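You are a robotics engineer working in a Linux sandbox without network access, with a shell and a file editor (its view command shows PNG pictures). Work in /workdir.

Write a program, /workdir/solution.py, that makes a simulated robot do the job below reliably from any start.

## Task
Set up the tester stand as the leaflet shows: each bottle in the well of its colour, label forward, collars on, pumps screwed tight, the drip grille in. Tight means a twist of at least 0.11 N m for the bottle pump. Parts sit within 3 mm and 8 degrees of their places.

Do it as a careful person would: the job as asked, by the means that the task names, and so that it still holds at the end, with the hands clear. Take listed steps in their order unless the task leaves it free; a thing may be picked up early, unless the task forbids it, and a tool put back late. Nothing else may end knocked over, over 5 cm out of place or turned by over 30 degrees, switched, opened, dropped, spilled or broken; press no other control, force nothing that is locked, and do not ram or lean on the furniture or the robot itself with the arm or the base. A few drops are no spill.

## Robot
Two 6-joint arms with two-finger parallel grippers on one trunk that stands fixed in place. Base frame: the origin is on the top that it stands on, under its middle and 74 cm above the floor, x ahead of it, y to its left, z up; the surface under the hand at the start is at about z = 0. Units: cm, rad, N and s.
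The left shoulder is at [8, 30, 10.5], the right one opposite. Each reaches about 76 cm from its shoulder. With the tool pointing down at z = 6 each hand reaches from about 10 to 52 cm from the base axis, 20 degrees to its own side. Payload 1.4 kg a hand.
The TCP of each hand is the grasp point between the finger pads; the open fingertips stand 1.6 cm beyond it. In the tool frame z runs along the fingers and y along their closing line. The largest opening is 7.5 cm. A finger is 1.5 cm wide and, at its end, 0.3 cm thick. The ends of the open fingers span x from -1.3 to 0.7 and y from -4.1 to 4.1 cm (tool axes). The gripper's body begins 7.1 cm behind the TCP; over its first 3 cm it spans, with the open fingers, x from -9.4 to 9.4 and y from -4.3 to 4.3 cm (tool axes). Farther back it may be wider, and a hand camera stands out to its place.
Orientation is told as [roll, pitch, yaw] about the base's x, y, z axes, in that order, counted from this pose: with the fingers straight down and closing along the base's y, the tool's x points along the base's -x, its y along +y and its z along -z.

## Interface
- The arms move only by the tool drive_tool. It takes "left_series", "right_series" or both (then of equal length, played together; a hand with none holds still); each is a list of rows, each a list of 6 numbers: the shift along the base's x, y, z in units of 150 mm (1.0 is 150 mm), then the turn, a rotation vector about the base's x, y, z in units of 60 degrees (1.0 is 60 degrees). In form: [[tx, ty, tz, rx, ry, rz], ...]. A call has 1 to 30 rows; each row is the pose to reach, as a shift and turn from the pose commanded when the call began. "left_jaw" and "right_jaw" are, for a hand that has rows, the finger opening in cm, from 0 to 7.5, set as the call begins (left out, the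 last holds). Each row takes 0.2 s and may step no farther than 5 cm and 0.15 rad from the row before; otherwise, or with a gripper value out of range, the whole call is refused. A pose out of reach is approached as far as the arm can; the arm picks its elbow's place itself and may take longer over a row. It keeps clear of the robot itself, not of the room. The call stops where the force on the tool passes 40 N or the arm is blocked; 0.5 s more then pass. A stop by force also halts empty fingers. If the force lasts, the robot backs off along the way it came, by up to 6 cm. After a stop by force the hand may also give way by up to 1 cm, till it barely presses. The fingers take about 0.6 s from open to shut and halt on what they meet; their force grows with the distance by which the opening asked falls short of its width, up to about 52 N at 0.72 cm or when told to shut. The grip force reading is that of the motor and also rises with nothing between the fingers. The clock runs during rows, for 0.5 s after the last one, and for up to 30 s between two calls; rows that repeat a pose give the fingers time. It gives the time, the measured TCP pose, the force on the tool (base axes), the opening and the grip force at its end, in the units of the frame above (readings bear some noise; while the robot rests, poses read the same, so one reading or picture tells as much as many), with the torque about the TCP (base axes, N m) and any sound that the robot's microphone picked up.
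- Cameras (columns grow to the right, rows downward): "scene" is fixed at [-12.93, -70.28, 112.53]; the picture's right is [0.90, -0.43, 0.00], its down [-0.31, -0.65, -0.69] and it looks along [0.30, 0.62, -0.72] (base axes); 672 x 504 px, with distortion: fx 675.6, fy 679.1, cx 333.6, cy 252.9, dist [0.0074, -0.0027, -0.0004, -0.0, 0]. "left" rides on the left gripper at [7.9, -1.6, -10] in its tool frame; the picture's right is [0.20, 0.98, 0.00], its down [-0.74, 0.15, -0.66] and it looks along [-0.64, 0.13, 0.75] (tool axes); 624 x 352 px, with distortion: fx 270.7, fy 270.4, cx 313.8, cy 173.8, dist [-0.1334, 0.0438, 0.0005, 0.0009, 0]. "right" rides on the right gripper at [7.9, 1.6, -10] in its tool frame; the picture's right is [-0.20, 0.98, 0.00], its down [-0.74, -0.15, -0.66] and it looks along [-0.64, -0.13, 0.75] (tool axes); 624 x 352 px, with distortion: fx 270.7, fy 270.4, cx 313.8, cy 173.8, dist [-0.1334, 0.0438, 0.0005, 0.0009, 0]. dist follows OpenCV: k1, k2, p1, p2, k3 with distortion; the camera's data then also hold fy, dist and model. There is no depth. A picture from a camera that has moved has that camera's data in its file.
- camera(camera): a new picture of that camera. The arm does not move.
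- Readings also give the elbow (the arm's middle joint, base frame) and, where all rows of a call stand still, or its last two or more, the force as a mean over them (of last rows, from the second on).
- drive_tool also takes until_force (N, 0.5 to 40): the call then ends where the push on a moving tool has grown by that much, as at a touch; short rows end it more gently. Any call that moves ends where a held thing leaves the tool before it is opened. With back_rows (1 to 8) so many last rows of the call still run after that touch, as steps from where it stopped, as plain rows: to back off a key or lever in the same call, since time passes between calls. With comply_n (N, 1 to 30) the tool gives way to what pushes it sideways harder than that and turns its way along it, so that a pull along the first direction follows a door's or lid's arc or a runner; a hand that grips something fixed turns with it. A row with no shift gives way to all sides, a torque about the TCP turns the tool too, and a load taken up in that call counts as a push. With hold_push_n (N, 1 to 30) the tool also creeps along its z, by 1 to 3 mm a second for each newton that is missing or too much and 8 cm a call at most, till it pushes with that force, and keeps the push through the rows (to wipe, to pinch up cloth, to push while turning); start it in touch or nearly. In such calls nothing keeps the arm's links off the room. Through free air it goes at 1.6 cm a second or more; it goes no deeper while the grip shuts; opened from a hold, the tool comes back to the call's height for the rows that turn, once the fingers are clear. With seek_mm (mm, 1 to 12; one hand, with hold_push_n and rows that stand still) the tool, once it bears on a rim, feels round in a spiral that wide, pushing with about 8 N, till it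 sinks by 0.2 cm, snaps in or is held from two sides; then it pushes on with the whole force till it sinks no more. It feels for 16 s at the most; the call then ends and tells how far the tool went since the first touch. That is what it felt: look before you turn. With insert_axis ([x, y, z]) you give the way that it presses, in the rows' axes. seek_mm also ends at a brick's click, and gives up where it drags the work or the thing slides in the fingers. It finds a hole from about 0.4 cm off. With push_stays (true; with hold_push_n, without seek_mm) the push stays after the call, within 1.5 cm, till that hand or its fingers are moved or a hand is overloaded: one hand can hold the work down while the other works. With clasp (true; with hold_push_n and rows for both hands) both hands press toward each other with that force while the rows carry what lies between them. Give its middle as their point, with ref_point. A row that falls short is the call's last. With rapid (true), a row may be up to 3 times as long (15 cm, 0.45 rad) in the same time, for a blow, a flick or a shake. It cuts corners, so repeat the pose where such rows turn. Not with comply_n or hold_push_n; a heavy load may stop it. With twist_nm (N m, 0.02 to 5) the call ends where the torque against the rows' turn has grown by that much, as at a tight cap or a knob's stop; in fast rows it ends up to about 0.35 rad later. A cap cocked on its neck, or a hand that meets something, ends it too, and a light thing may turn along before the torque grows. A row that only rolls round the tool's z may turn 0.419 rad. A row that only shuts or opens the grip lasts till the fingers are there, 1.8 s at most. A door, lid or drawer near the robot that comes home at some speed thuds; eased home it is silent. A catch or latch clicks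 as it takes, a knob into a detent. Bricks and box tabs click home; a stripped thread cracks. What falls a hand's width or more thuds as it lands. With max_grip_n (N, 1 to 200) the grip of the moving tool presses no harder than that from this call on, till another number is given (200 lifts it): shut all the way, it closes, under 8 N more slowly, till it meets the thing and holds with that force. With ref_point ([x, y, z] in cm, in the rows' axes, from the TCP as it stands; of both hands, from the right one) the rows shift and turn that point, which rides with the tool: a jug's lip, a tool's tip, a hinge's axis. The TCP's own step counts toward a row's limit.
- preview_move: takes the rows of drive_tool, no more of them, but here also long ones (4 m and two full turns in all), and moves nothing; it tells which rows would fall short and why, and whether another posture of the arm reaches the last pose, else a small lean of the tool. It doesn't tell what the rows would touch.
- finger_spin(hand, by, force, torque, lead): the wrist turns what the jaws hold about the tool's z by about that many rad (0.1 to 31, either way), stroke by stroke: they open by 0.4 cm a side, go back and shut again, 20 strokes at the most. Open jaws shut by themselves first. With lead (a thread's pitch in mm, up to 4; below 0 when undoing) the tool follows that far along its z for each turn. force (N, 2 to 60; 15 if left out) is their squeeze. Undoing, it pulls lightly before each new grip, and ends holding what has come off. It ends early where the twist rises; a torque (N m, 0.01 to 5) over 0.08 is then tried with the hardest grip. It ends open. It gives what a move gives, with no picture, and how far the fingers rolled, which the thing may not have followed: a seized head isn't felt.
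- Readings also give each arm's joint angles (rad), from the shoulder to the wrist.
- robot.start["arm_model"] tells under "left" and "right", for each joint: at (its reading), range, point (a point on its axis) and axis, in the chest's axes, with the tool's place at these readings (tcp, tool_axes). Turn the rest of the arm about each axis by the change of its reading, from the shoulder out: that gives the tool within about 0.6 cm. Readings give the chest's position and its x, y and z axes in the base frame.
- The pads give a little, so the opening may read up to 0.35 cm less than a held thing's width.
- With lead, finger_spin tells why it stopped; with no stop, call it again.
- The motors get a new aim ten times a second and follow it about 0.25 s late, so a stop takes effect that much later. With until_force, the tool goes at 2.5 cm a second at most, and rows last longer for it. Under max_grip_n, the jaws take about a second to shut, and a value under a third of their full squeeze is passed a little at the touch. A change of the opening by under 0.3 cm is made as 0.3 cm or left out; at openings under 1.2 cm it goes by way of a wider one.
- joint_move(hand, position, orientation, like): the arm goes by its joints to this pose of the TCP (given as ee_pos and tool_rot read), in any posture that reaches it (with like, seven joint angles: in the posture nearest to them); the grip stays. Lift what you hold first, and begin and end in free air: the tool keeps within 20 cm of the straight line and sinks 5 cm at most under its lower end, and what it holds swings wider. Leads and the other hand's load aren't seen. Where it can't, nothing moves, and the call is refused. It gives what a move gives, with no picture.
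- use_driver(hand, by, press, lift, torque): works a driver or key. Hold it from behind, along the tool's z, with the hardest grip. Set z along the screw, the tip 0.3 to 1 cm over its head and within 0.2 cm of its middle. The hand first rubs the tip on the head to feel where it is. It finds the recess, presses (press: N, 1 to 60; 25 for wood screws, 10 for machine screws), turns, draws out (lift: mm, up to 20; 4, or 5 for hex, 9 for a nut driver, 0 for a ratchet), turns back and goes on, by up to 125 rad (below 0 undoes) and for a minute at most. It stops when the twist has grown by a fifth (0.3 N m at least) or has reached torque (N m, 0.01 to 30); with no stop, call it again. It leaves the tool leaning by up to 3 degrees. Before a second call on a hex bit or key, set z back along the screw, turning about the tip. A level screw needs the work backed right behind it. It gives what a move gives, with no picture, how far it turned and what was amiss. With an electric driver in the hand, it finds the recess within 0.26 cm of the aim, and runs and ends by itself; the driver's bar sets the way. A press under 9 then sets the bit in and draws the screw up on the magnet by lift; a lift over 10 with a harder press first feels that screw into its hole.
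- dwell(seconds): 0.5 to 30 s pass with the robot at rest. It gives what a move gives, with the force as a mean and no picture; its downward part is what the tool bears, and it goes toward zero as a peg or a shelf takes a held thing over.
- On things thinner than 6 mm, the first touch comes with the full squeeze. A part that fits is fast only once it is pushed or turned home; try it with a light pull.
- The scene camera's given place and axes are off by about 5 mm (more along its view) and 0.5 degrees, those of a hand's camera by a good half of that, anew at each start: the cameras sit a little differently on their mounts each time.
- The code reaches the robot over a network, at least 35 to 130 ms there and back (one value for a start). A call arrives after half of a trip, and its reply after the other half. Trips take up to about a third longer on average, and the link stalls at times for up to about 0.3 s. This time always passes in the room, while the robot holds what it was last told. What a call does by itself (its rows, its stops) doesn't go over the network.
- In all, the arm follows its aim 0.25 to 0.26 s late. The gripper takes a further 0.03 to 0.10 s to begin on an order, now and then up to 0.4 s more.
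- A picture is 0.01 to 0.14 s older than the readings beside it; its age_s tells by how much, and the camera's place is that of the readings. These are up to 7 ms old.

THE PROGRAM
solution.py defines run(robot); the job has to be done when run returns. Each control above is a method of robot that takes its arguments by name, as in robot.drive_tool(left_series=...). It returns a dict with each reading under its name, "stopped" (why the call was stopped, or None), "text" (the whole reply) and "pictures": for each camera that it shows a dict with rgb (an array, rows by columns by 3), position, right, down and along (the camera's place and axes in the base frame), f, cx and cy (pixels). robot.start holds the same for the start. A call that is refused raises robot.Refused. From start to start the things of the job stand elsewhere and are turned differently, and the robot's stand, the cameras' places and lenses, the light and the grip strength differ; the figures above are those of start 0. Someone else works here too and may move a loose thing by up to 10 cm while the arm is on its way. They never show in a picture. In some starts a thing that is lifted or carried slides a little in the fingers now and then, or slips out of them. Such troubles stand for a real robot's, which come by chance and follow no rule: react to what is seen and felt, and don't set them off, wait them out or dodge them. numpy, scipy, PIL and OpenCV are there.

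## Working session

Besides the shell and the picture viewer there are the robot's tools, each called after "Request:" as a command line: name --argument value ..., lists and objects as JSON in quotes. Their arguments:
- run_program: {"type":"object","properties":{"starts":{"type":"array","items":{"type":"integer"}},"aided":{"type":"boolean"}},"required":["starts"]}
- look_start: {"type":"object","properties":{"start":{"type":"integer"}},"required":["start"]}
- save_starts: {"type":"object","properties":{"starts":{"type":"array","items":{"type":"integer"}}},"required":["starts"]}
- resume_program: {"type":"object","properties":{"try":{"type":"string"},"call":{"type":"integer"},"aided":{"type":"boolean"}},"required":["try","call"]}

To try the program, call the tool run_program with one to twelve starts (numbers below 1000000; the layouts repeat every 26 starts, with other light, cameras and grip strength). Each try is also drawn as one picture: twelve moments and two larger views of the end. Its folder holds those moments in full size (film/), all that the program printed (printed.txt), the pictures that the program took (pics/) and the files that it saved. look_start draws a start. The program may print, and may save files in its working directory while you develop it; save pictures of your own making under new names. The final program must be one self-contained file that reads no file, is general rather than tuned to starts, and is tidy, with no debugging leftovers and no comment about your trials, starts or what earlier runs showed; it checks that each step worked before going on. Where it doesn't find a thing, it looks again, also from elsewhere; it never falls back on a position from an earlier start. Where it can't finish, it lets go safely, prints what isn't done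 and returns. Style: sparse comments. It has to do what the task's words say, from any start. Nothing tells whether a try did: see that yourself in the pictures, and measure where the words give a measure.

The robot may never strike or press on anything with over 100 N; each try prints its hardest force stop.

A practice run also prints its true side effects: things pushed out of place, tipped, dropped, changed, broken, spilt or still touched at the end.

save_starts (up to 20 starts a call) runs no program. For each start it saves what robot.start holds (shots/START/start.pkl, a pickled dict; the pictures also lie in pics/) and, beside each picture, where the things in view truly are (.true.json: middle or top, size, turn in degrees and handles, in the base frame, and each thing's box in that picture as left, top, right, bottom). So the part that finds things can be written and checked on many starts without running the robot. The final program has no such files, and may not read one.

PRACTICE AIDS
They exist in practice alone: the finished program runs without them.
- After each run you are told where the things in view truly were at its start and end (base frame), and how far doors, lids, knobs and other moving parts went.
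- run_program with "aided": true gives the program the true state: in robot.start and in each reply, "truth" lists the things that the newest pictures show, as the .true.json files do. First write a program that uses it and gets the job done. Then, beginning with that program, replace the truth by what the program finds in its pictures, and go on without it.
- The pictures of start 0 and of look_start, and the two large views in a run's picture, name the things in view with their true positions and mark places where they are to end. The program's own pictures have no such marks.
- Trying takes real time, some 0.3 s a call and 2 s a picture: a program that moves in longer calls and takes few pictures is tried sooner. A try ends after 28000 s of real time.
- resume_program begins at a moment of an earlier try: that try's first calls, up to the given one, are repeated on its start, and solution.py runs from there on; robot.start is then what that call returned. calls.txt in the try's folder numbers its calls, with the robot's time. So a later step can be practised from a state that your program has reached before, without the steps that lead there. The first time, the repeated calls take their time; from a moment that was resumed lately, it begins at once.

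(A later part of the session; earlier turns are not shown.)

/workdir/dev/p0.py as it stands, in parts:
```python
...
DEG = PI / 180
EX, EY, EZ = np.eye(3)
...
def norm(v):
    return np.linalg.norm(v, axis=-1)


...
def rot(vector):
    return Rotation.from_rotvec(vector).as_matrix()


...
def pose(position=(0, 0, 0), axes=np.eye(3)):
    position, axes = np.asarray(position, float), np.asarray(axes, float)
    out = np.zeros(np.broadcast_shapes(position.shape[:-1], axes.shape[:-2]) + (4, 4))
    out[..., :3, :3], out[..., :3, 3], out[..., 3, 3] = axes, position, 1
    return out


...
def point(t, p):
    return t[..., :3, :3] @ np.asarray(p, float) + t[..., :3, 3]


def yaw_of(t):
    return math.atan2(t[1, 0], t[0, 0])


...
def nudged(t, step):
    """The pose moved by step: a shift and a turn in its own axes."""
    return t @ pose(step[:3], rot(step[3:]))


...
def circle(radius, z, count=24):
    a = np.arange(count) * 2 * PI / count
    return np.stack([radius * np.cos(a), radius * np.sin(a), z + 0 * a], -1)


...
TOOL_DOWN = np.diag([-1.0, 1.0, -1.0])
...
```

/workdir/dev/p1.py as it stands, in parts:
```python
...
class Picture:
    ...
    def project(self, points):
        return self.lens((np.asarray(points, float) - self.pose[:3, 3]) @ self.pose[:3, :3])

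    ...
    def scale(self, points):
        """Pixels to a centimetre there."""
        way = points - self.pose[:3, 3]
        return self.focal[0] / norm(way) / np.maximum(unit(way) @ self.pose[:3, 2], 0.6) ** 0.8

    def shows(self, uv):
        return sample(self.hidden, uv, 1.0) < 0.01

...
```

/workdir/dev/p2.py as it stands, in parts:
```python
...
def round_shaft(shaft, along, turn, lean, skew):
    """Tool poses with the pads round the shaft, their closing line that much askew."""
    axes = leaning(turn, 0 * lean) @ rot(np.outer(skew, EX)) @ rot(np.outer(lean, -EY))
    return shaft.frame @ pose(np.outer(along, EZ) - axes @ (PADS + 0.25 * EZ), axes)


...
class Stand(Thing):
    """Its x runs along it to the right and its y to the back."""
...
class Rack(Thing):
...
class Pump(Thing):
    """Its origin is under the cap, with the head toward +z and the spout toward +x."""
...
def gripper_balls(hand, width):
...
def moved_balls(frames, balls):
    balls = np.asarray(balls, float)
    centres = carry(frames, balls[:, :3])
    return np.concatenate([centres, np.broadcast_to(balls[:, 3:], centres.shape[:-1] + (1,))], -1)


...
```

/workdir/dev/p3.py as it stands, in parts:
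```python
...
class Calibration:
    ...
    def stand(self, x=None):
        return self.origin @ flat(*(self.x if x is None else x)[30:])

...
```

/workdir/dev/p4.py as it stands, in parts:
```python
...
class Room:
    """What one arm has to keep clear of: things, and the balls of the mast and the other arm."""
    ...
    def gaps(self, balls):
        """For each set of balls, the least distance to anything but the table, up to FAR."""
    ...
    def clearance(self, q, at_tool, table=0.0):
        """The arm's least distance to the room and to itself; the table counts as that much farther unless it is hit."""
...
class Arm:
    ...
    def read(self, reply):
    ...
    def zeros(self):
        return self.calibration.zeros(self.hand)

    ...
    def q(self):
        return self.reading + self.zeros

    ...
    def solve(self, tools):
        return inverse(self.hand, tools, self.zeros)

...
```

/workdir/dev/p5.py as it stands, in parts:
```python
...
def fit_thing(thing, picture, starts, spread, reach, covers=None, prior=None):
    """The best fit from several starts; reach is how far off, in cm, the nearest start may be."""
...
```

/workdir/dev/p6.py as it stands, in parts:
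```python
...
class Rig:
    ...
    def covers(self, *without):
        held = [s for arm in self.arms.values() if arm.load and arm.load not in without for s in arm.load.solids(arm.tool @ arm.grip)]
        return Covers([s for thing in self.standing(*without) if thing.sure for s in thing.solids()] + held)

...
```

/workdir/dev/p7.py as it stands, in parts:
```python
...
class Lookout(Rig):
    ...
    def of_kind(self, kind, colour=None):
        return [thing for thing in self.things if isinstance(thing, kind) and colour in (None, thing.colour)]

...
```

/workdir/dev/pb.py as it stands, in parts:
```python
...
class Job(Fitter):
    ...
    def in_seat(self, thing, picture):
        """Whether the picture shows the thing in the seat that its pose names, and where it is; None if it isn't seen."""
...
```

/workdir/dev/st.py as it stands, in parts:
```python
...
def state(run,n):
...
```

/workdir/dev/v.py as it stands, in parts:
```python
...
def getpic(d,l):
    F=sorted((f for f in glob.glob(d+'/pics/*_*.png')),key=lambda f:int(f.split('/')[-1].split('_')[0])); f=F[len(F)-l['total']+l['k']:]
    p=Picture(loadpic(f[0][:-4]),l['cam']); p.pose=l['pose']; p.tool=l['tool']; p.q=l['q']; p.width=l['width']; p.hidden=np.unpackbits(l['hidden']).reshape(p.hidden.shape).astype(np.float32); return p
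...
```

```bash
cd /workdir/dev; sed -n '1,119p;227,258p' p5.py; cat st.py; cat p0.py | sed -n '100,191p'
```

```text
# ---------------------------------------------------------------- spotting things in a picture

AREA = np.array([(-35, -95), (90, 95)])
PHASES, ACROSS = np.arange(-0.4, 0.5, 0.2), [[-1.3], [0], [1.3]]


def fit_thing(thing, picture, starts, spread, reach, covers=None, prior=None):
    """The best fit from several starts; reach is how far off, in cm, the nearest start may be."""
    def fit(start, pixels):
        return Fit(thing.draw, start, [picture], spread, pixels, start if prior is None else prior, covers)

    def merit(fit):
        return fit.support * math.sqrt(fit.quality) * thing.odds(fit.pose) - 0.5 * fit.strain ** 2

    first = float(np.clip(round(reach * picture.scale(starts[0][:3, 3])), 2, min(24, thing.FINEST)))
    rough = [r for r in (first, round(first / 2), round(first / 4)) if r > 3] + [min(first, 3)]
    best = max((fit(start, rough) for start in starts), key=merit)
    if prior is None and best.quality > 0.25:
        best = max([best] + [fit(other, rough[-3:]) for other in thing.variants(best.pose)], key=merit)
    best = fit(best.pose, (2, 2))
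    if isinstance(thing, Grille):
        shift = count_slots(picture, best.pose, covers) or 0
        best.pose = best.pose @ pose(shift * (prior is None or abs(shift) < 3) * EX)
    return best


def blobs(picture, paint, free, z, areas):
    """Patches of a paint whose size would be within areas (square cm) at the height z: their middle pixels."""
    mask = ((picture.mask(paint) > 0.5) & free).astype(np.uint8)
    found = []
    for contour in cv2.findContours(cv2.morphologyEx(mask, cv2.MORPH_CLOSE, np.ones((3, 3))), cv2.RETR_EXTERNAL, cv2.CHAIN_APPROX_SIMPLE)[0]:
        moments = cv2.moments(cv2.convexHull(contour))
        if moments["m00"] >= 6:
            uv = np.array([moments["m10"], moments["m01"]]) / moments["m00"]
            area = moments["m00"] / picture.scale(picture.on_level(uv, z)[0]) ** 2
            if areas[0] < area < areas[1]:
                found.append((area, uv))
    return [uv for _, uv in sorted(found, key=lambda item: -item[0])]


def spot_stand(picture):
    """The stand, fitted at the places that best match its purple top and its row of tags."""
    xs, ys, offsets = np.arange(-5, 80, 0.5), np.arange(-70, 70, 0.5), np.arange(-19, 19.1, 0.5)
    uv = picture.project(grid(xs, ys, [Stand.TOP])).reshape(len(xs), len(ys), 2)
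    purple, tags = sample(picture.mask("purple"), uv), sample(picture.mask("tag"), uv)
    top = np.where(picture.shows(uv), np.maximum(purple, tags) - 0.4, 0).astype(np.float32)
    found = []
    for yaw in np.arange(-177, 0, 3) * DEG:
        x, y = (grid(offsets, offsets) @ rot(EZ * yaw)[:2, :2]).T.reshape(2, len(offsets), -1)
        inside = (np.abs(x) < Stand.LENGTH) & (np.abs(y) < Stand.DEPTH)
        tag = inside & (np.abs(x % 8.2 - 4.1) < 2.3) & (np.abs(y - Stand.TAGS[0, 1]) < 0.5)
        score = cv2.filter2D(top, -1, 1.0 * inside) + cv2.filter2D(tags, -1, 6.0 * tag - 0.7 * inside)
        i, j = np.unravel_index(score.argmax(), score.shape)
        found.append((score[i, j], flat(xs[i], ys[j], yaw)))
    starts = [place for _, place in sorted(found, key=lambda item: -item[0])[:3]]
    spread = (2, 2, 0.8, 0.009, 0.009, 0.06) if picture.camera == "scene" else (3, 3, 1.5, 0.05, 0.05, 0.08)
    return fit_thing(Stand(starts[0]), picture, starts, spread, 1.5)


def guess_bottles(picture, free, colour, floors):
    """Patches of the colour, each as a bottle that stands and as one that lies or leans."""
    turn, slope, level = grid(np.arange(24) * PI / 12, np.array([-15, 0, 15, 35, 55]) * DEG, [0, Stand.TOP]).T
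    axes = rot(np.outer(turn, EZ)) @ rot(np.outer(PI / 2 - slope, EX))
    inner = np.r_[grid([-1.6, 1.6], [-1.2, 1.2], [0.4, 2, 5, 8.3]), grid([0], [0], [9.5, 10.2, 11, 11])]
    paint = cv2.morphologyEx(picture.mask("any " + colour), cv2.MORPH_CLOSE, np.ones((5, 5)))
    for uv in blobs(picture, colour, free, 5.5, (4, 90)):
        yield [flat(*picture.on_level(uv, z)[0, :2], yaw) for z in (5, 3, 7.5) for yaw in np.arange(3) * PI / 3], Bottle.SPREAD
        middles = picture.on_level(np.tile(uv, (len(turn), 1)), 2 + 4 * np.abs(np.sin(slope)) + level)
        places = pose(middles, axes) @ pose(-4.8 * EZ)
        scores = sample(paint, picture.project(carry(places, inner))).mean(1) - 0.15 * np.abs(slope) - 0.02 * level
        yield [places[k] @ flat(0, 0, yaw) for k in np.argsort(-scores)[:7] for yaw in (0, PI / 2)], (2, 2, 1.2, 0.2, 0.2, 0.2)


def guess_collars(picture, free, colour, floors):
    for uv in blobs(picture, "yellow", free, 0.5, (0.6, 30)):
        yield [pose(spot + shift - 0.6 * EZ) for spot in floors(picture, uv, 0.6)
               for shift in np.r_[[0 * EX], circle(1.3, 0, 4)]], Collar.SPREAD


def pump_attitudes(turns, slopes, rolls):
    """A pump's axes when its tube points that way and rises by slope, its spout rolled from straight down."""
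    turn, slope, roll = grid(turns, slopes, rolls).T
    return rot(np.outer(turn, EZ)) @ rot(np.outer(-PI / 2 - slope, EY)) @ rot(np.outer(roll + PI, EZ))


def from_above(picture, step, z):
    """A grid over the table, and its pixels."""
    xs, ys = (np.arange(*ends, step) for ends in AREA.T)
    return xs, ys, picture.project(grid(xs, ys, [z])).reshape(len(xs), len(ys), 2)


def guess_pumps(picture, free, colour, floors):
    """Black lumps of a pump head's size, each with the attitudes that best explain a white tube, and standing on its head."""
    xs, ys, uv = from_above(picture, 0.4, 1.6)
    black = sample(cv2.morphologyEx(picture.mask("black"), cv2.MORPH_CLOSE, np.ones((3, 3))) * free, uv)
    lumps = cv2.GaussianBlur(black, (0, 0), 2.4) - 0.9 * cv2.GaussianBlur(black, (0, 0), 7)
    i, j = np.nonzero((lumps >= cv2.dilate(lumps, np.ones((7, 7)))) & (lumps > 0.2))
    slopes = np.array([3.5, -22, -10, 18, 33]) * DEG
    axes = pump_attitudes(np.arange(72) * 5 * DEG, slopes, [0])
    level, tube = np.arange(len(axes)) % len(slopes) == 0, np.outer(np.linspace(2.6, 8.8, 12), -EZ)
    white = cv2.dilate(picture.mask("white"), np.ones((3, 3))) * free
    for k in np.argsort(-lumps[i, j])[:14]:
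        starts = []
        for middle in floors(picture, uv[i[k], j[k]], 1.6):
            across = axes_from(middle - picture.pose[:3, 3], EX + 0.3 * EY)
            middles = middle + np.r_[[0 * EX], circle(0.5, 0, 6), circle(1, 0, 8)] @ across.T
            scores = sample(white, picture.project(carry(pose(middles[:, None], axes), tube))).mean(-1)
            scores -= 0.12 * norm(middles - middle)[:, None]
            if scores.max() > 0.2 or lumps[i[k], j[k]] > 0.4:
                best = [np.unravel_index((scores - 9 * skip).argmax(), scores.shape) for skip in (~level, level)]
                starts += [pose(middles[m], axes[n]) @ flat(0, 0, roll, -2.0) for m, n in best for roll in (-1.35, 1.35)]
        if starts:
            yield starts, Pump.SPREAD
        if lumps[i[k], j[k]] > 0.3 and picture.scale(middle) > 7:
            yield [pose(spot + 2.05 * EZ, rot(PI * EX)) for spot in floors(picture, uv[i[k], j[k]], 2.2)], Collar.SPREAD[:5] + (0.14,)


def label_evidence(picture, bottle, covers):
    """Above 0 where the picture shows the label on the side where it should be, below 0 on the other side."""
    evidence = 0.0
    for side in (-1, 1):
        marks = carry(bottle.pose, grid(np.linspace(-1.3, 1.3, 5), [1.8 * side], np.linspace(4.2, 7.7, 6)))
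        facing = side * bottle.pose[:3, 1] @ unit(picture.pose[:3, 3] - marks.mean(0))
        uv = picture.project(marks)
        top = picture.project(carry(bottle.pose, grid([-1.4, 0, 1.4], [1.6 * side], [8.7])))
        seen = picture.shows(uv) & ~covers.block(picture.pose[:3, 3], marks)
        if facing > 0.2 and seen.mean() > 0.6 and picture.shows(top).any():
            hue = (PAINTS[bottle.colour][0]) * DEG
            angle, saturation = picture.chroma
            tint = (saturation * np.cos(angle * DEG - hue)).astype(np.float32)
            share = np.median(sample(tint, uv[seen])) / max(sample(tint, top[picture.shows(top)]).max(), 0.1)
            evidence += side * np.clip(share - 0.42, -0.3, 0.3) * min(facing, 0.6) * min(picture.scale(marks[0]), 12)
    return evidence


def spout_turn(picture, place, others):
    """By how much the spout points otherwise than thought, going by where it stands out black from the head."""
    edges, turns = Edges(picture, inv(picture.pose) @ place), np.arange(-90, 90) * 2 * DEG
    uv = edges.pixels(carry(hinge(2, turns), grid(np.linspace(1.5, 2.8, 6), [-0.3, 0, 0.3], [3.45, 4.0]))).reshape(-1, 2)
    mask = picture.hidden.copy()
    picture.hide(carry(place, np.r_[Pump.HEAD, Pump.CAP]), 2, mask)
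    for other in others:
        picture.hide(carry(other.pose, np.r_[Pump.SPOUT, Pump.HEAD, Pump.CAP]), 3, mask)
    scores = ((sample(picture.mask("black"), uv) - 0.5) * (sample(mask, uv, 1.0) < 0.01)).reshape(len(turns), -1).mean(1)
    near = np.abs(turns) < 0.35
    if scores[near].max() < -0.05 or (scores[near].max() < 0.5 * scores.max() and scores[len(turns) // 2] < -0.1):
        near = np.abs(wrap(turns - turns[scores.argmax()])) < 0.35
    weights = np.maximum(scores - 0.6 * scores[near].max(), 0) * near
    return float(np.angle(weights @ np.exp(1j * turns))) if scores[near].max() > 0.2 or not near[len(turns) // 2] else 0.0
from v import *
class Fake:
    def __init__(s,start): s.start=pickle.load(open('/workdir/shots/%d/start.pkl'%(start%26),'rb')); s.n=0
def state(run,n):
    d,L=runlog(run); r=Job(Fake(int(run.split('start')[1]))); D=pickle.load(open(d+'/s0.pkl','rb'))
    r.calibration.__dict__.update(D['cal']); r.cells,r.scanned,r.bare=D['cells'],D['scanned'],D['bare']
    for h,b in D['blanks'].items(): r.blanks[h]=Picture.__new__(Picture); r.blanks[h].__dict__.update(b)
    l=[l for l in L['pics'] if l['n']<=n][-1]; r.calibration.x=l['x']; th=things(l); r.stand,r.fixtures,r.things=th[0],th[1:4]+[Cartons(th[0].pose@Cartons.BESIDE_STAND)],[t for t in th[4:] if not isinstance(t,Cartons)]; r.stand.colours=D['things'][0][1]['colours']
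    for t in r.things: t.label=1; t.tight=t.seated
    c=[c for c in L['calls'] if c[0]<=n and c[1]=='drive_tool'][-1]
    for h,a in r.arms.items():
        a.read(c[3])
        if h in l['grip']: a.grip=a.seized=l['grip'][h]; a.load=min(r.things,key=lambda t:norm((t.pose-a.tool@a.grip)[:3,3]))
    return r,d,L,l
def desc(m): return m and '%s %s cost %.1f lean %.0f open %.1f %s'%(m.thing,m.arm.hand,m.cost,math.asin(np.clip(-m.grip[2,0],-1,1))/DEG,m.opening,'FINAL' if m.final else 'spot %s'%m.target[:2,3].round())
def why(r,t):
    g=t.grips(); print(t,'at',point(inv(r.stand.pose),t.centre).round(1),'axis',(inv(r.stand.pose)@t.pose)[:3,2].round(2),'spout',(inv(r.stand.pose)@t.pose)[:3,0].round(2),len(g.cost),'grips')
    for a in r.arms.values():
        q,c=reach(a,t,t.pose@g.tool,r.way_out(t)); ok=np.flatnonzero(np.isfinite(c)); room=r.room(a,t,alone=True); room.ground=r.level(t)
        G=np.array([[room.clearance(q[s,k][None],gripper_balls(a.hand,g.opening[k]),.75)[0] for s in range(3)] for k in ok]).reshape(-1,3)
        print(' ',a.hand,len(ok),'reachable;',(G.min(1)>.1).sum() if len(ok) else 0,'free')
        for k in np.argsort(-G.min(1))[:3] if len(ok) else ():
            s=G[k].argmin(); B=arm_balls(a.hand,q[s,ok[k]],gripper_balls(a.hand,g.opening[ok[k]])); W=[(Room(a.hand,[o],[]).gaps(B[None])[0],str(o)) for o in r.standing(t)]
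            print('    lean %.0f open %.1f'%(math.asin(np.clip(-g.tool[ok[k],2,0],-1,1))/DEG,g.opening[ok[k]]),G[k].round(2),[(round(x,2),o) for x,o in sorted(W)[:2]])
if __name__=='__main__':
    r,d,L,l=state(sys.argv[1],int(sys.argv[2]))
    for t in r.loose():
        if t.sure and isinstance(t,r.due()): why(r,t); t0=time.time(); print('  ->',desc(r.move_for(t)),'%.1fs'%(time.time()-t0))
    d = inv(a) @ b
    return np.concatenate([d[..., :3, 3], rotvec(d)], -1)


def blend(a, b, shares):
    shares = np.asarray(shares, float)[:, None]
    turn = rotvec(b[:3, :3] @ a[:3, :3].T)
    return pose(a[:3, 3] + shares * (b[:3, 3] - a[:3, 3]), rot(shares * turn) @ a[:3, :3])


def grid(*axes):
    return np.stack(np.meshgrid(*axes, indexing="ij"), -1).reshape(-1, len(axes)).astype(float)


def circle(radius, z, count=24):
    a = np.arange(count) * 2 * PI / count
    return np.stack([radius * np.cos(a), radius * np.sin(a), z + 0 * a], -1)


# ---------------------------------------------------------------- kinematics

TOOL_DOWN = np.diag([-1.0, 1.0, -1.0])
FLANGE_TO_TOOL = pose((16.63, 0, -4.4), [[0, 0, 1], [0, 1, 0], [-1, 0, 0]])
UPPER_ARM, FOREARM, WRIST = 26.4, (24.5, 6.0), 7.4
BASES = {"left": np.array([6.0, 30.0, 10.5]), "right": np.array([6.0, -30.0, 10.5])}
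LOWER = np.array([-2.58, -1.536, 0.035, -1.536, -1.536, -2.059])
UPPER = np.array([2.58, 2.059, 3.054, 1.536, 1.536, 2.059])


def joints_read(hand, angles):
    """Readings as (swing, shoulder, elbow, pitch, side, roll), the same senses for both arms."""
    side = 1 if hand == "right" else -1
    a = angles
    return np.array([side * a[0], a[1], a[3], a[4], side * (PI / 2 - a[5]), side * a[6]])


def hinge(axis, angle, position=(0, 0, 0)):
    i, j = (axis + 1) % 3, (axis + 2) % 3
    out = np.zeros(np.shape(angle) + (4, 4))
    out[..., i, i] = out[..., j, j] = np.cos(angle)
    out[..., j, i], out[..., i, j] = np.sin(angle), -np.sin(angle)
    out[..., axis, axis] = out[..., 3, 3] = 1
    out[..., :3, 3] = position
    return out


def links(hand, q):
    """The poses of the six links and of the tool."""
    q = np.moveaxis(np.asarray(q, float), -1, 0)
    out = [hinge(2, q[0], BASES[hand])]
    for step in (hinge(1, q[1], (2, 0, 0)), hinge(1, q[2] - PI / 2, (0, 0, UPPER_ARM)),
                 hinge(1, q[3], (FOREARM[0], 0, FOREARM[1])), hinge(2, q[4], (WRIST, 0, 0)),
                 hinge(0, q[5]), FLANGE_TO_TOOL):
        out.append(out[-1] @ step)
    return out


def forward(hand, q):
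    return links(hand, q)[-1]


def inverse(hand, tool, zeros=0.0):
    """Joint angles for tool poses, and how far they stay inside their ranges (below 0: out of reach)."""
    flange = tool @ inv(FLANGE_TO_TOOL)
    w = flange[..., :3, 3] - BASES[hand]
    swing = np.arctan2(w[..., 1], w[..., 0])
    r = (hinge(2, -swing) @ flange)[..., :3, :3]
    side = np.arcsin(np.clip(r[..., 1, 0], -1, 1))
    pitch = np.arctan2(-r[..., 2, 0], r[..., 0, 0])
    roll = np.arctan2(-r[..., 1, 2], r[..., 1, 1])
    out = np.hypot(w[..., 0], w[..., 1]) - 2 - WRIST * np.cos(pitch)
    up = w[..., 2] + WRIST * np.sin(pitch)
    fore, crook = math.hypot(*FOREARM), math.atan2(FOREARM[1], FOREARM[0])
    cosine = (out ** 2 + up ** 2 - UPPER_ARM ** 2 - fore ** 2) / (2 * UPPER_ARM * fore)
    bend = np.arccos(np.clip(cosine, -1, 1))
    shoulder = np.arctan2(out, up) - np.arctan2(fore * np.sin(bend), UPPER_ARM + fore * np.cos(bend))
    elbow = bend + crook
    q = np.stack([swing, shoulder, elbow, pitch - shoulder - elbow + PI / 2, side, roll], -1)
    return q, np.minimum(slack(q - zeros), 0.3 * (bend - 0.08) - np.maximum(cosine - 1, 0))


def slack(q):
    return np.minimum(q - LOWER, UPPER - q).min(-1)


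def jacobian(hand, q):
    """The tool's step in its own axes for a small turn of each joint."""
    frames = links(hand, q)
    tool = frames[-1]
    axes = np.array([f[:3, i] for f, i in zip(frames, (2, 1, 1, 1, 2, 0))])
    levers = tool[:3, 3] - np.array([f[:3, 3] for f in frames[:6]])
    return np.vstack([(np.cross(axes, levers) @ tool[:3, :3]).T, (axes @ tool[:3, :3]).T])
```

```bash
cd /workdir/dev; cat > /tmp/e.py <<'E'
from st import *
r,d,L,l=state('030_start1053',560)
print(r.stand.pose[:3,3],yaw_of(r.stand.pose)/DEG,r.calibration.zeros('right')/DEG)
t=[t for t in r.of_kind(Pump) if t.pose[0,3]>68][0]; a=r.arms['right']
print(t.pose.round(2))
r.fixtures[1].pose=r.stand.pose@Rack.BESIDE_STAND
room=r.room(a,t,alone=True); itself=Room(None,[t],[]); rng=np.random.default_rng(0)
def search(make,low,high,balls,own=None,n=60000):
    tries=rng.uniform(low,high,(n,len(low))); low=np.array(low);high=np.array(high)
    for blur in (.05,.04,.03,.02,.01,.01,0):
        T=make(tries); q,m=a.solve(T); k=np.flatnonzero(m>0.04)[:3000]; tries,T,q,m=tries[k],T[k],q[k],m[k]
        if not len(k): return None
        w=room.clearance(q,balls,0.5); o=own(T) if own else w*0+9
        s=np.minimum(np.minimum(w,o+.3),8*m); order=np.argsort(-s)[:40]; b=order[0]; best=(s[b],w[b],o[b],m[b],tries[b].copy(),T[b],q[b])
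        tries=np.repeat(tries[order],30,0); tries=np.clip(tries+rng.normal(0,blur,tries.shape)*(high-low),low,high)
    return best
def show(name,b):
    if b is None: print(name,None); return
    T=b[5]; print(name,'room %.2f own %.2f margin %.2f'%b[1:4],b[4].round(2),'z',T[:3,2].round(2),'x',T[:3,0].round(2),'y',T[:3,1].round(2),'q',(b[6]/DEG).round())
for op in (3.8,4.3,5,6):
  for along in (2.9,3.3):
    sh=Pump.SHAFTS[0]; balls=gripper_balls('right',op)
    show('head open %.1f along %.1f'%(op,along),search(lambda x:t.pose@round_shaft(sh,*x.T),(along-.01,-4,-3.3,-.55),(along,4,3.3,.55),balls,lambda T:np.min([itself.gaps(moved_balls(T@pose(-b*EZ),balls)) for b in (0,1.5,3)],0)))
for z in (0.95,3.2):
  for op in (0,1.5):
    top=point(t.pose,z*EZ)+1.45*EZ; balls=gripper_balls('right',op)
    def make(x):
        axes=rot(np.outer(x[:,0],EZ))@rot(np.outer(x[:,1],-EY))@TOOL_DOWN@rot(np.outer(x[:,2],EZ)); return pose(top-axes@(0,0,1.5),axes)
    for rr in (.3,.8,2): show('press z %.1f open %.1f roll<%.1f'%(z,op,rr),search(make,(-1.5,0,-rr),(1.5,1.6,rr),balls))
E
PYTHONPATH=.:$PYTHONPATH python /tmp/e.py | cut -c1-220
```

```text
[ 42.502 -17.608   0.   ] -46.41571505592313 [-1.208  0.11   0.507  1.624 -1.059 -1.624]
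[[  0.06  -0.05  -1.    72.47]
 [ -0.96  -0.29  -0.04 -51.21]
 [ -0.28   0.96  -0.07   1.75]
 [  0.     0.     0.     1.  ]]
head open 3.8 along 2.9 room -0.67 own -0.46 margin 0.07 [ 2.9   0.92 -0.54  0.07] z [ 0.86  0.42 -0.29] x [-0.51  0.69 -0.51] y [-0.01  0.59  0.81] q [-32.  79.  32.   9.  54.  32.]
head open 3.8 along 3.3 room -0.68 own -0.18 margin 0.10 [ 3.3   0.95 -0.54  0.07] z [ 0.86  0.4  -0.31] x [-0.51  0.68 -0.53] y [-0.01  0.61  0.79] q [-32.  76.  37.   8.  53.  30.]
head open 4.3 along 2.9 room -0.86 own 0.11 margin 0.05 [ 2.89  0.92 -0.53  0.36] z [ 0.83  0.27 -0.49] x [-0.48  0.78 -0.39] y [0.28 0.56 0.78] q [-30.  76.  29.  26.  40.  35.]
head open 4.3 along 3.3 room -0.83 own -0.25 margin 0.08 [ 3.3   0.99 -0.56  0.05] z [ 0.85  0.41 -0.32] x [-0.52  0.64 -0.56] y [-0.03  0.65  0.76] q [-32.  77.  34.  12.  54.  26.]
head open 5.0 along 2.9 room -1.08 own 0.30 margin 0.06 [ 2.89  0.95 -0.53  0.39] z [ 0.82  0.23 -0.51] x [-0.48  0.78 -0.41] y [0.3  0.58 0.75] q [-30.  75.  30.  26.  38.  34.]
head open 5.0 along 3.3 room -1.05 own 0.01 margin 0.06 [ 3.29  1.04 -0.58  0.02] z [ 0.85  0.42 -0.33] x [-0.53  0.6  -0.6 ] y [-0.06  0.68  0.73] q [-32.  78.  31.  15.  54.  22.]
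head open 6.0 along 2.9 room -1.32 own 0.34 margin 0.05 [ 2.9   1.09 -0.58  0.42] z [ 0.8   0.17 -0.57] x [-0.5   0.72 -0.48] y [0.33 0.67 0.66] q [-28.  74.  27.  31.  32.  28.]
head open 6.0 along 3.3 room -1.24 own 0.73 margin 0.04 [ 3.3   1.12 -0.6   0.45] z [ 0.78  0.15 -0.6 ] x [-0.5   0.72 -0.48] y [0.36 0.68 0.64] q [-28.  74.  27.  34.  30.  27.]
press z 0.9 open 0.0 roll<0.3 room -0.86 own 9.00 margin 0.04 [0.04 0.94 0.03] z [ 0.81  0.03 -0.59] x [-0.59  0.01 -0.81] y [-0.02  1.    0.03] q [-22.  71.  27.  31.  20. -13.]
press z 0.9 open 0.0 roll<0.8 room -0.58 own 9.00 margin 0.04 [0.21 1.07 0.6 ] z [ 0.86  0.18 -0.48] x [-0.5   0.47 -0.72] y [0.1  0.86 0.49] q [-27.  74.  27.  25.  33.  13.]
press z 0.9 open 0.0 roll<2.0 room 0.65 own 9.00 margin 0.08 [0.31 1.18 1.84] z [ 0.88  0.29 -0.38] x [-0.2   0.95  0.25] y [ 0.43 -0.14  0.89] q [-31.  77.  34.  11.  45.  82.]
press z 0.9 open 1.5 roll<0.3 room -0.87 own 9.00 margin 0.04 [0.19 1.03 0.3 ] z [ 0.84  0.16 -0.52] x [-0.54  0.2  -0.82] y [-0.03  0.97  0.25] q [-25.  73.  26.  28.  30.  -3.]
press z 0.9 open 1.5 roll<0.8 room -0.58 own 9.00 margin 0.04 [0.21 1.07 0.61] z [ 0.86  0.18 -0.48] x [-0.51  0.48 -0.72] y [0.1  0.86 0.5 ] q [-27.  74.  26.  25.  33.  13.]
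press z 0.9 open 1.5 roll<2.0 room 0.51 own 9.00 margin 0.06 [0.33 1.18 1.82] z [ 0.88  0.3  -0.38] x [-0.22  0.95  0.23] y [ 0.43 -0.12  0.9 ] q [-31.  79.  31.  13.  45.  80.]
press z 3.2 open 0.0 roll<0.3 room -0.47 own 9.00 margin 0.04 [0.4  1.08 0.3 ] z [ 0.81  0.34 -0.47] x [-0.53  0.09 -0.84] y [-0.24  0.93  0.26] q [-29.  73.  27.  31.  44. -14.]
press z 3.2 open 0.0 roll<0.8 room 0.47 own 9.00 margin 0.06 [0.45 1.24 0.8 ] z [ 0.85  0.42 -0.32] x [-0.51  0.55 -0.66] y [-0.1   0.73  0.68] q [-32.  76.  30.  16.  53.  19.]
press z 3.2 open 0.0 roll<2.0 room 0.95 own 9.00 margin 0.12 [0.42 1.34 1.54] z [ 0.89  0.4  -0.22] x [-0.42  0.91 -0.03] y [0.19 0.12 0.97] q [-34.  77.  42.  -5.  56.  69.]
press z 3.2 open 1.5 roll<0.3 room -0.83 own 9.00 margin 0.05 [0.42 1.11 0.3 ] z [ 0.82  0.36 -0.45] x [-0.51  0.09 -0.85] y [-0.27  0.93  0.26] q [-29.  73.  27.  30.  46. -14.]
press z 3.2 open 1.5 roll<0.8 room 0.00 own 9.00 margin 0.04 [0.46 1.25 0.8 ] z [ 0.85  0.42 -0.32] x [-0.52  0.54 -0.66] y [-0.11  0.73  0.68] q [-32.  78.  27.  18.  54.  18.]
press z 3.2 open 1.5 roll<2.0 room 0.95 own 9.00 margin 0.12 [0.43 1.34 1.55] z [ 0.89  0.4  -0.23] x [-0.42  0.91 -0.02] y [0.2  0.11 0.97] q [-34.  77.  41.  -5.  56.  69.]
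```

```bash
cd /workdir/dev; cp -r /workdir/dev/p?.py /tmp/ ; mkdir -p bak30; cp p?.py bak30/; cat > /tmp/e.py <<'E'
from st import *
import re
def q(run,n,well=None):
    r,d,L,l=state(run,n); p=getpic(d,l); out=[]
    for k,w in enumerate(Stand.WELLS):
        seat=r.stand.pose@pose(w+Pump.REST*EZ)
        if not p.shows(p.project(point(seat,2*EZ))) or p.scale(seat[:3,3])<9: continue
        there=[t for t in r.of_kind(Pump) if norm((t.pose-seat)[:3,3])<2.5]
        keep=r.things; r.things=[t for t in keep if t not in there]
        t=Pump(seat); t.seated=True; covers=r.covers(t)
        starts=[seat]+[nudged(seat,np.r_[0,0,.9,tilt]) for tilt in circle(.15,0,4)]
        fits=[fit_thing(t,p,[s],(.4,.4,.5,.1,.1,.1),.6,covers,s) for s in starts]; f=max(fits,key=lambda f:f.support*(1.15 if f is fits[0] else 1))
        out.append('%d%s %s q%.2f s%.0f'%(k,'*' if any(x.seated and x.sure for x in there) else ' ',r.in_seat(t,p)[0],f.quality,f.support)); r.things=keep
    print(run,n,out)
for n in (573,575,577,579,786,827,829,886,926,1004,1006): q('030_start1053',n)
for run in ('030_start1070','030_start1040','030_start1035'):
    for m in re.findall(r'#(\d+)   SEAT pump',open('../runs/%s/out.txt'%run).read()): q(run,int(m)+7)
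E
PYTHONPATH=.:$PYTHONPATH python /tmp/e.py | cut -c1-220; grep -n "PICK pump\|TROUBLE\|held" ../runs/029_start39/out.txt | tail -22 | cut -c1-150
```

```text
030_start1053 573 ['1  None q0.10 s8']
030_start1053 575 ['1  None q0.12 s10', '2  None q0.15 s11']
030_start1053 577 ['1  None q0.06 s5']
030_start1053 579 ['2  None q0.20 s13']
030_start1053 786 ['1  None q0.25 s21', '2* True q0.89 s20']
030_start1053 827 ['1  False q0.34 s24']
030_start1053 829 ['1  None q0.06 s4']
030_start1053 886 ['1  None q0.27 s19']
030_start1053 926 ['1  None q0.27 s22']
030_start1053 1004 ['1  False q0.33 s26']
030_start1053 1006 ['1* None q0.29 s16']
030_start1070 307 ['0* True q0.90 s59']
030_start1070 380 ['1  None q0.12 s2', '2  None q0.08 s5', '3* True q0.69 s44']
030_start1070 453 ['0* True q0.85 s51', '1* True q0.85 s54']
030_start1070 545 ['1* True q0.70 s20', '2* True q0.69 s48', '3* True q0.86 s23']
030_start1040 349 ['2  None q0.00 s0', '3* True q0.72 s47']
030_start1040 432 ['0  None q0.07 s3', '1  None q0.22 s13', '2* True q0.83 s55']
030_start1040 510 ['0* True q0.77 s51']
030_start1040 620 ['0* True q0.89 s52', '1* True q0.71 s47']
030_start1035 408 ['0* True q0.79 s55']
030_start1035 522 ['0* True q0.79 s38', '1* True q0.64 s48', '2  None q0.21 s13']
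030_start1035 670 ['0* True q0.82 s44', '1* True q0.66 s36', '2* True q0.82 s52']
030_start1035 1005 ['1* True q0.97 s15', '2* True q0.66 s38', '3* True q0.86 s53']
184:#789 PICK pump right cost 35.5 lean 19 open 2.0 spot [-39.   8.] [ 73. -50.   2.] t 1322
186:#800 TROUBLE the right hand doesn't get to the pump 
188:#800 TROUBLE no pump can be taken 
195:#822 TROUBLE no pump can be taken 
197:#836 TROUBLE no pump can be taken 
199:#836 TROUBLE no pump can be taken 
202:#840 TROUBLE no pump can be taken 
204:#840 TROUBLE no pump can be taken 
206:#840 TROUBLE no pump can be taken 
209:#842 TROUBLE no pump can be taken 
211:#842 TROUBLE no pump can be taken 
213:#842 TROUBLE no pump can be taken 
216:#848 TROUBLE no pump can be taken 
217:#848 PICK pump right cost 39.5 lean 17 open 2.0 spot [-37.  15.] [ 73. -51.   2.] t 1520
220:#861 TROUBLE the fingers closed to 0.0 cm on the pump 
221:#865 PICK pump right cost 45.6 lean 21 open 2.0 spot [-41.   2.] [ 74. -50.   2.] t 1553
223:#877   held w 0.73 q 0.80 (-0.13 -0.03 -0.16|-1.7 0.4 -2.0)
225:the right arm was stopped: stopped in row 15 (right hand): the held thing left the tool; the commanded pose is now the measured one
226:#878 TROUBLE the right arm was stopped: stopped in row 15 (right hand): the held thing left the tool; the commanded pose is 
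229:#902 TROUBLE no pump can be taken 
230:#902 PICK pump right cost 3.6 lean 73 open 5.4 FINAL [ 35. -46.   2.] t 1625
231:#911   held w 3.01 q 0.78 (-0.06 0.01 -0.11|-0.2 0.5 0.1)
```

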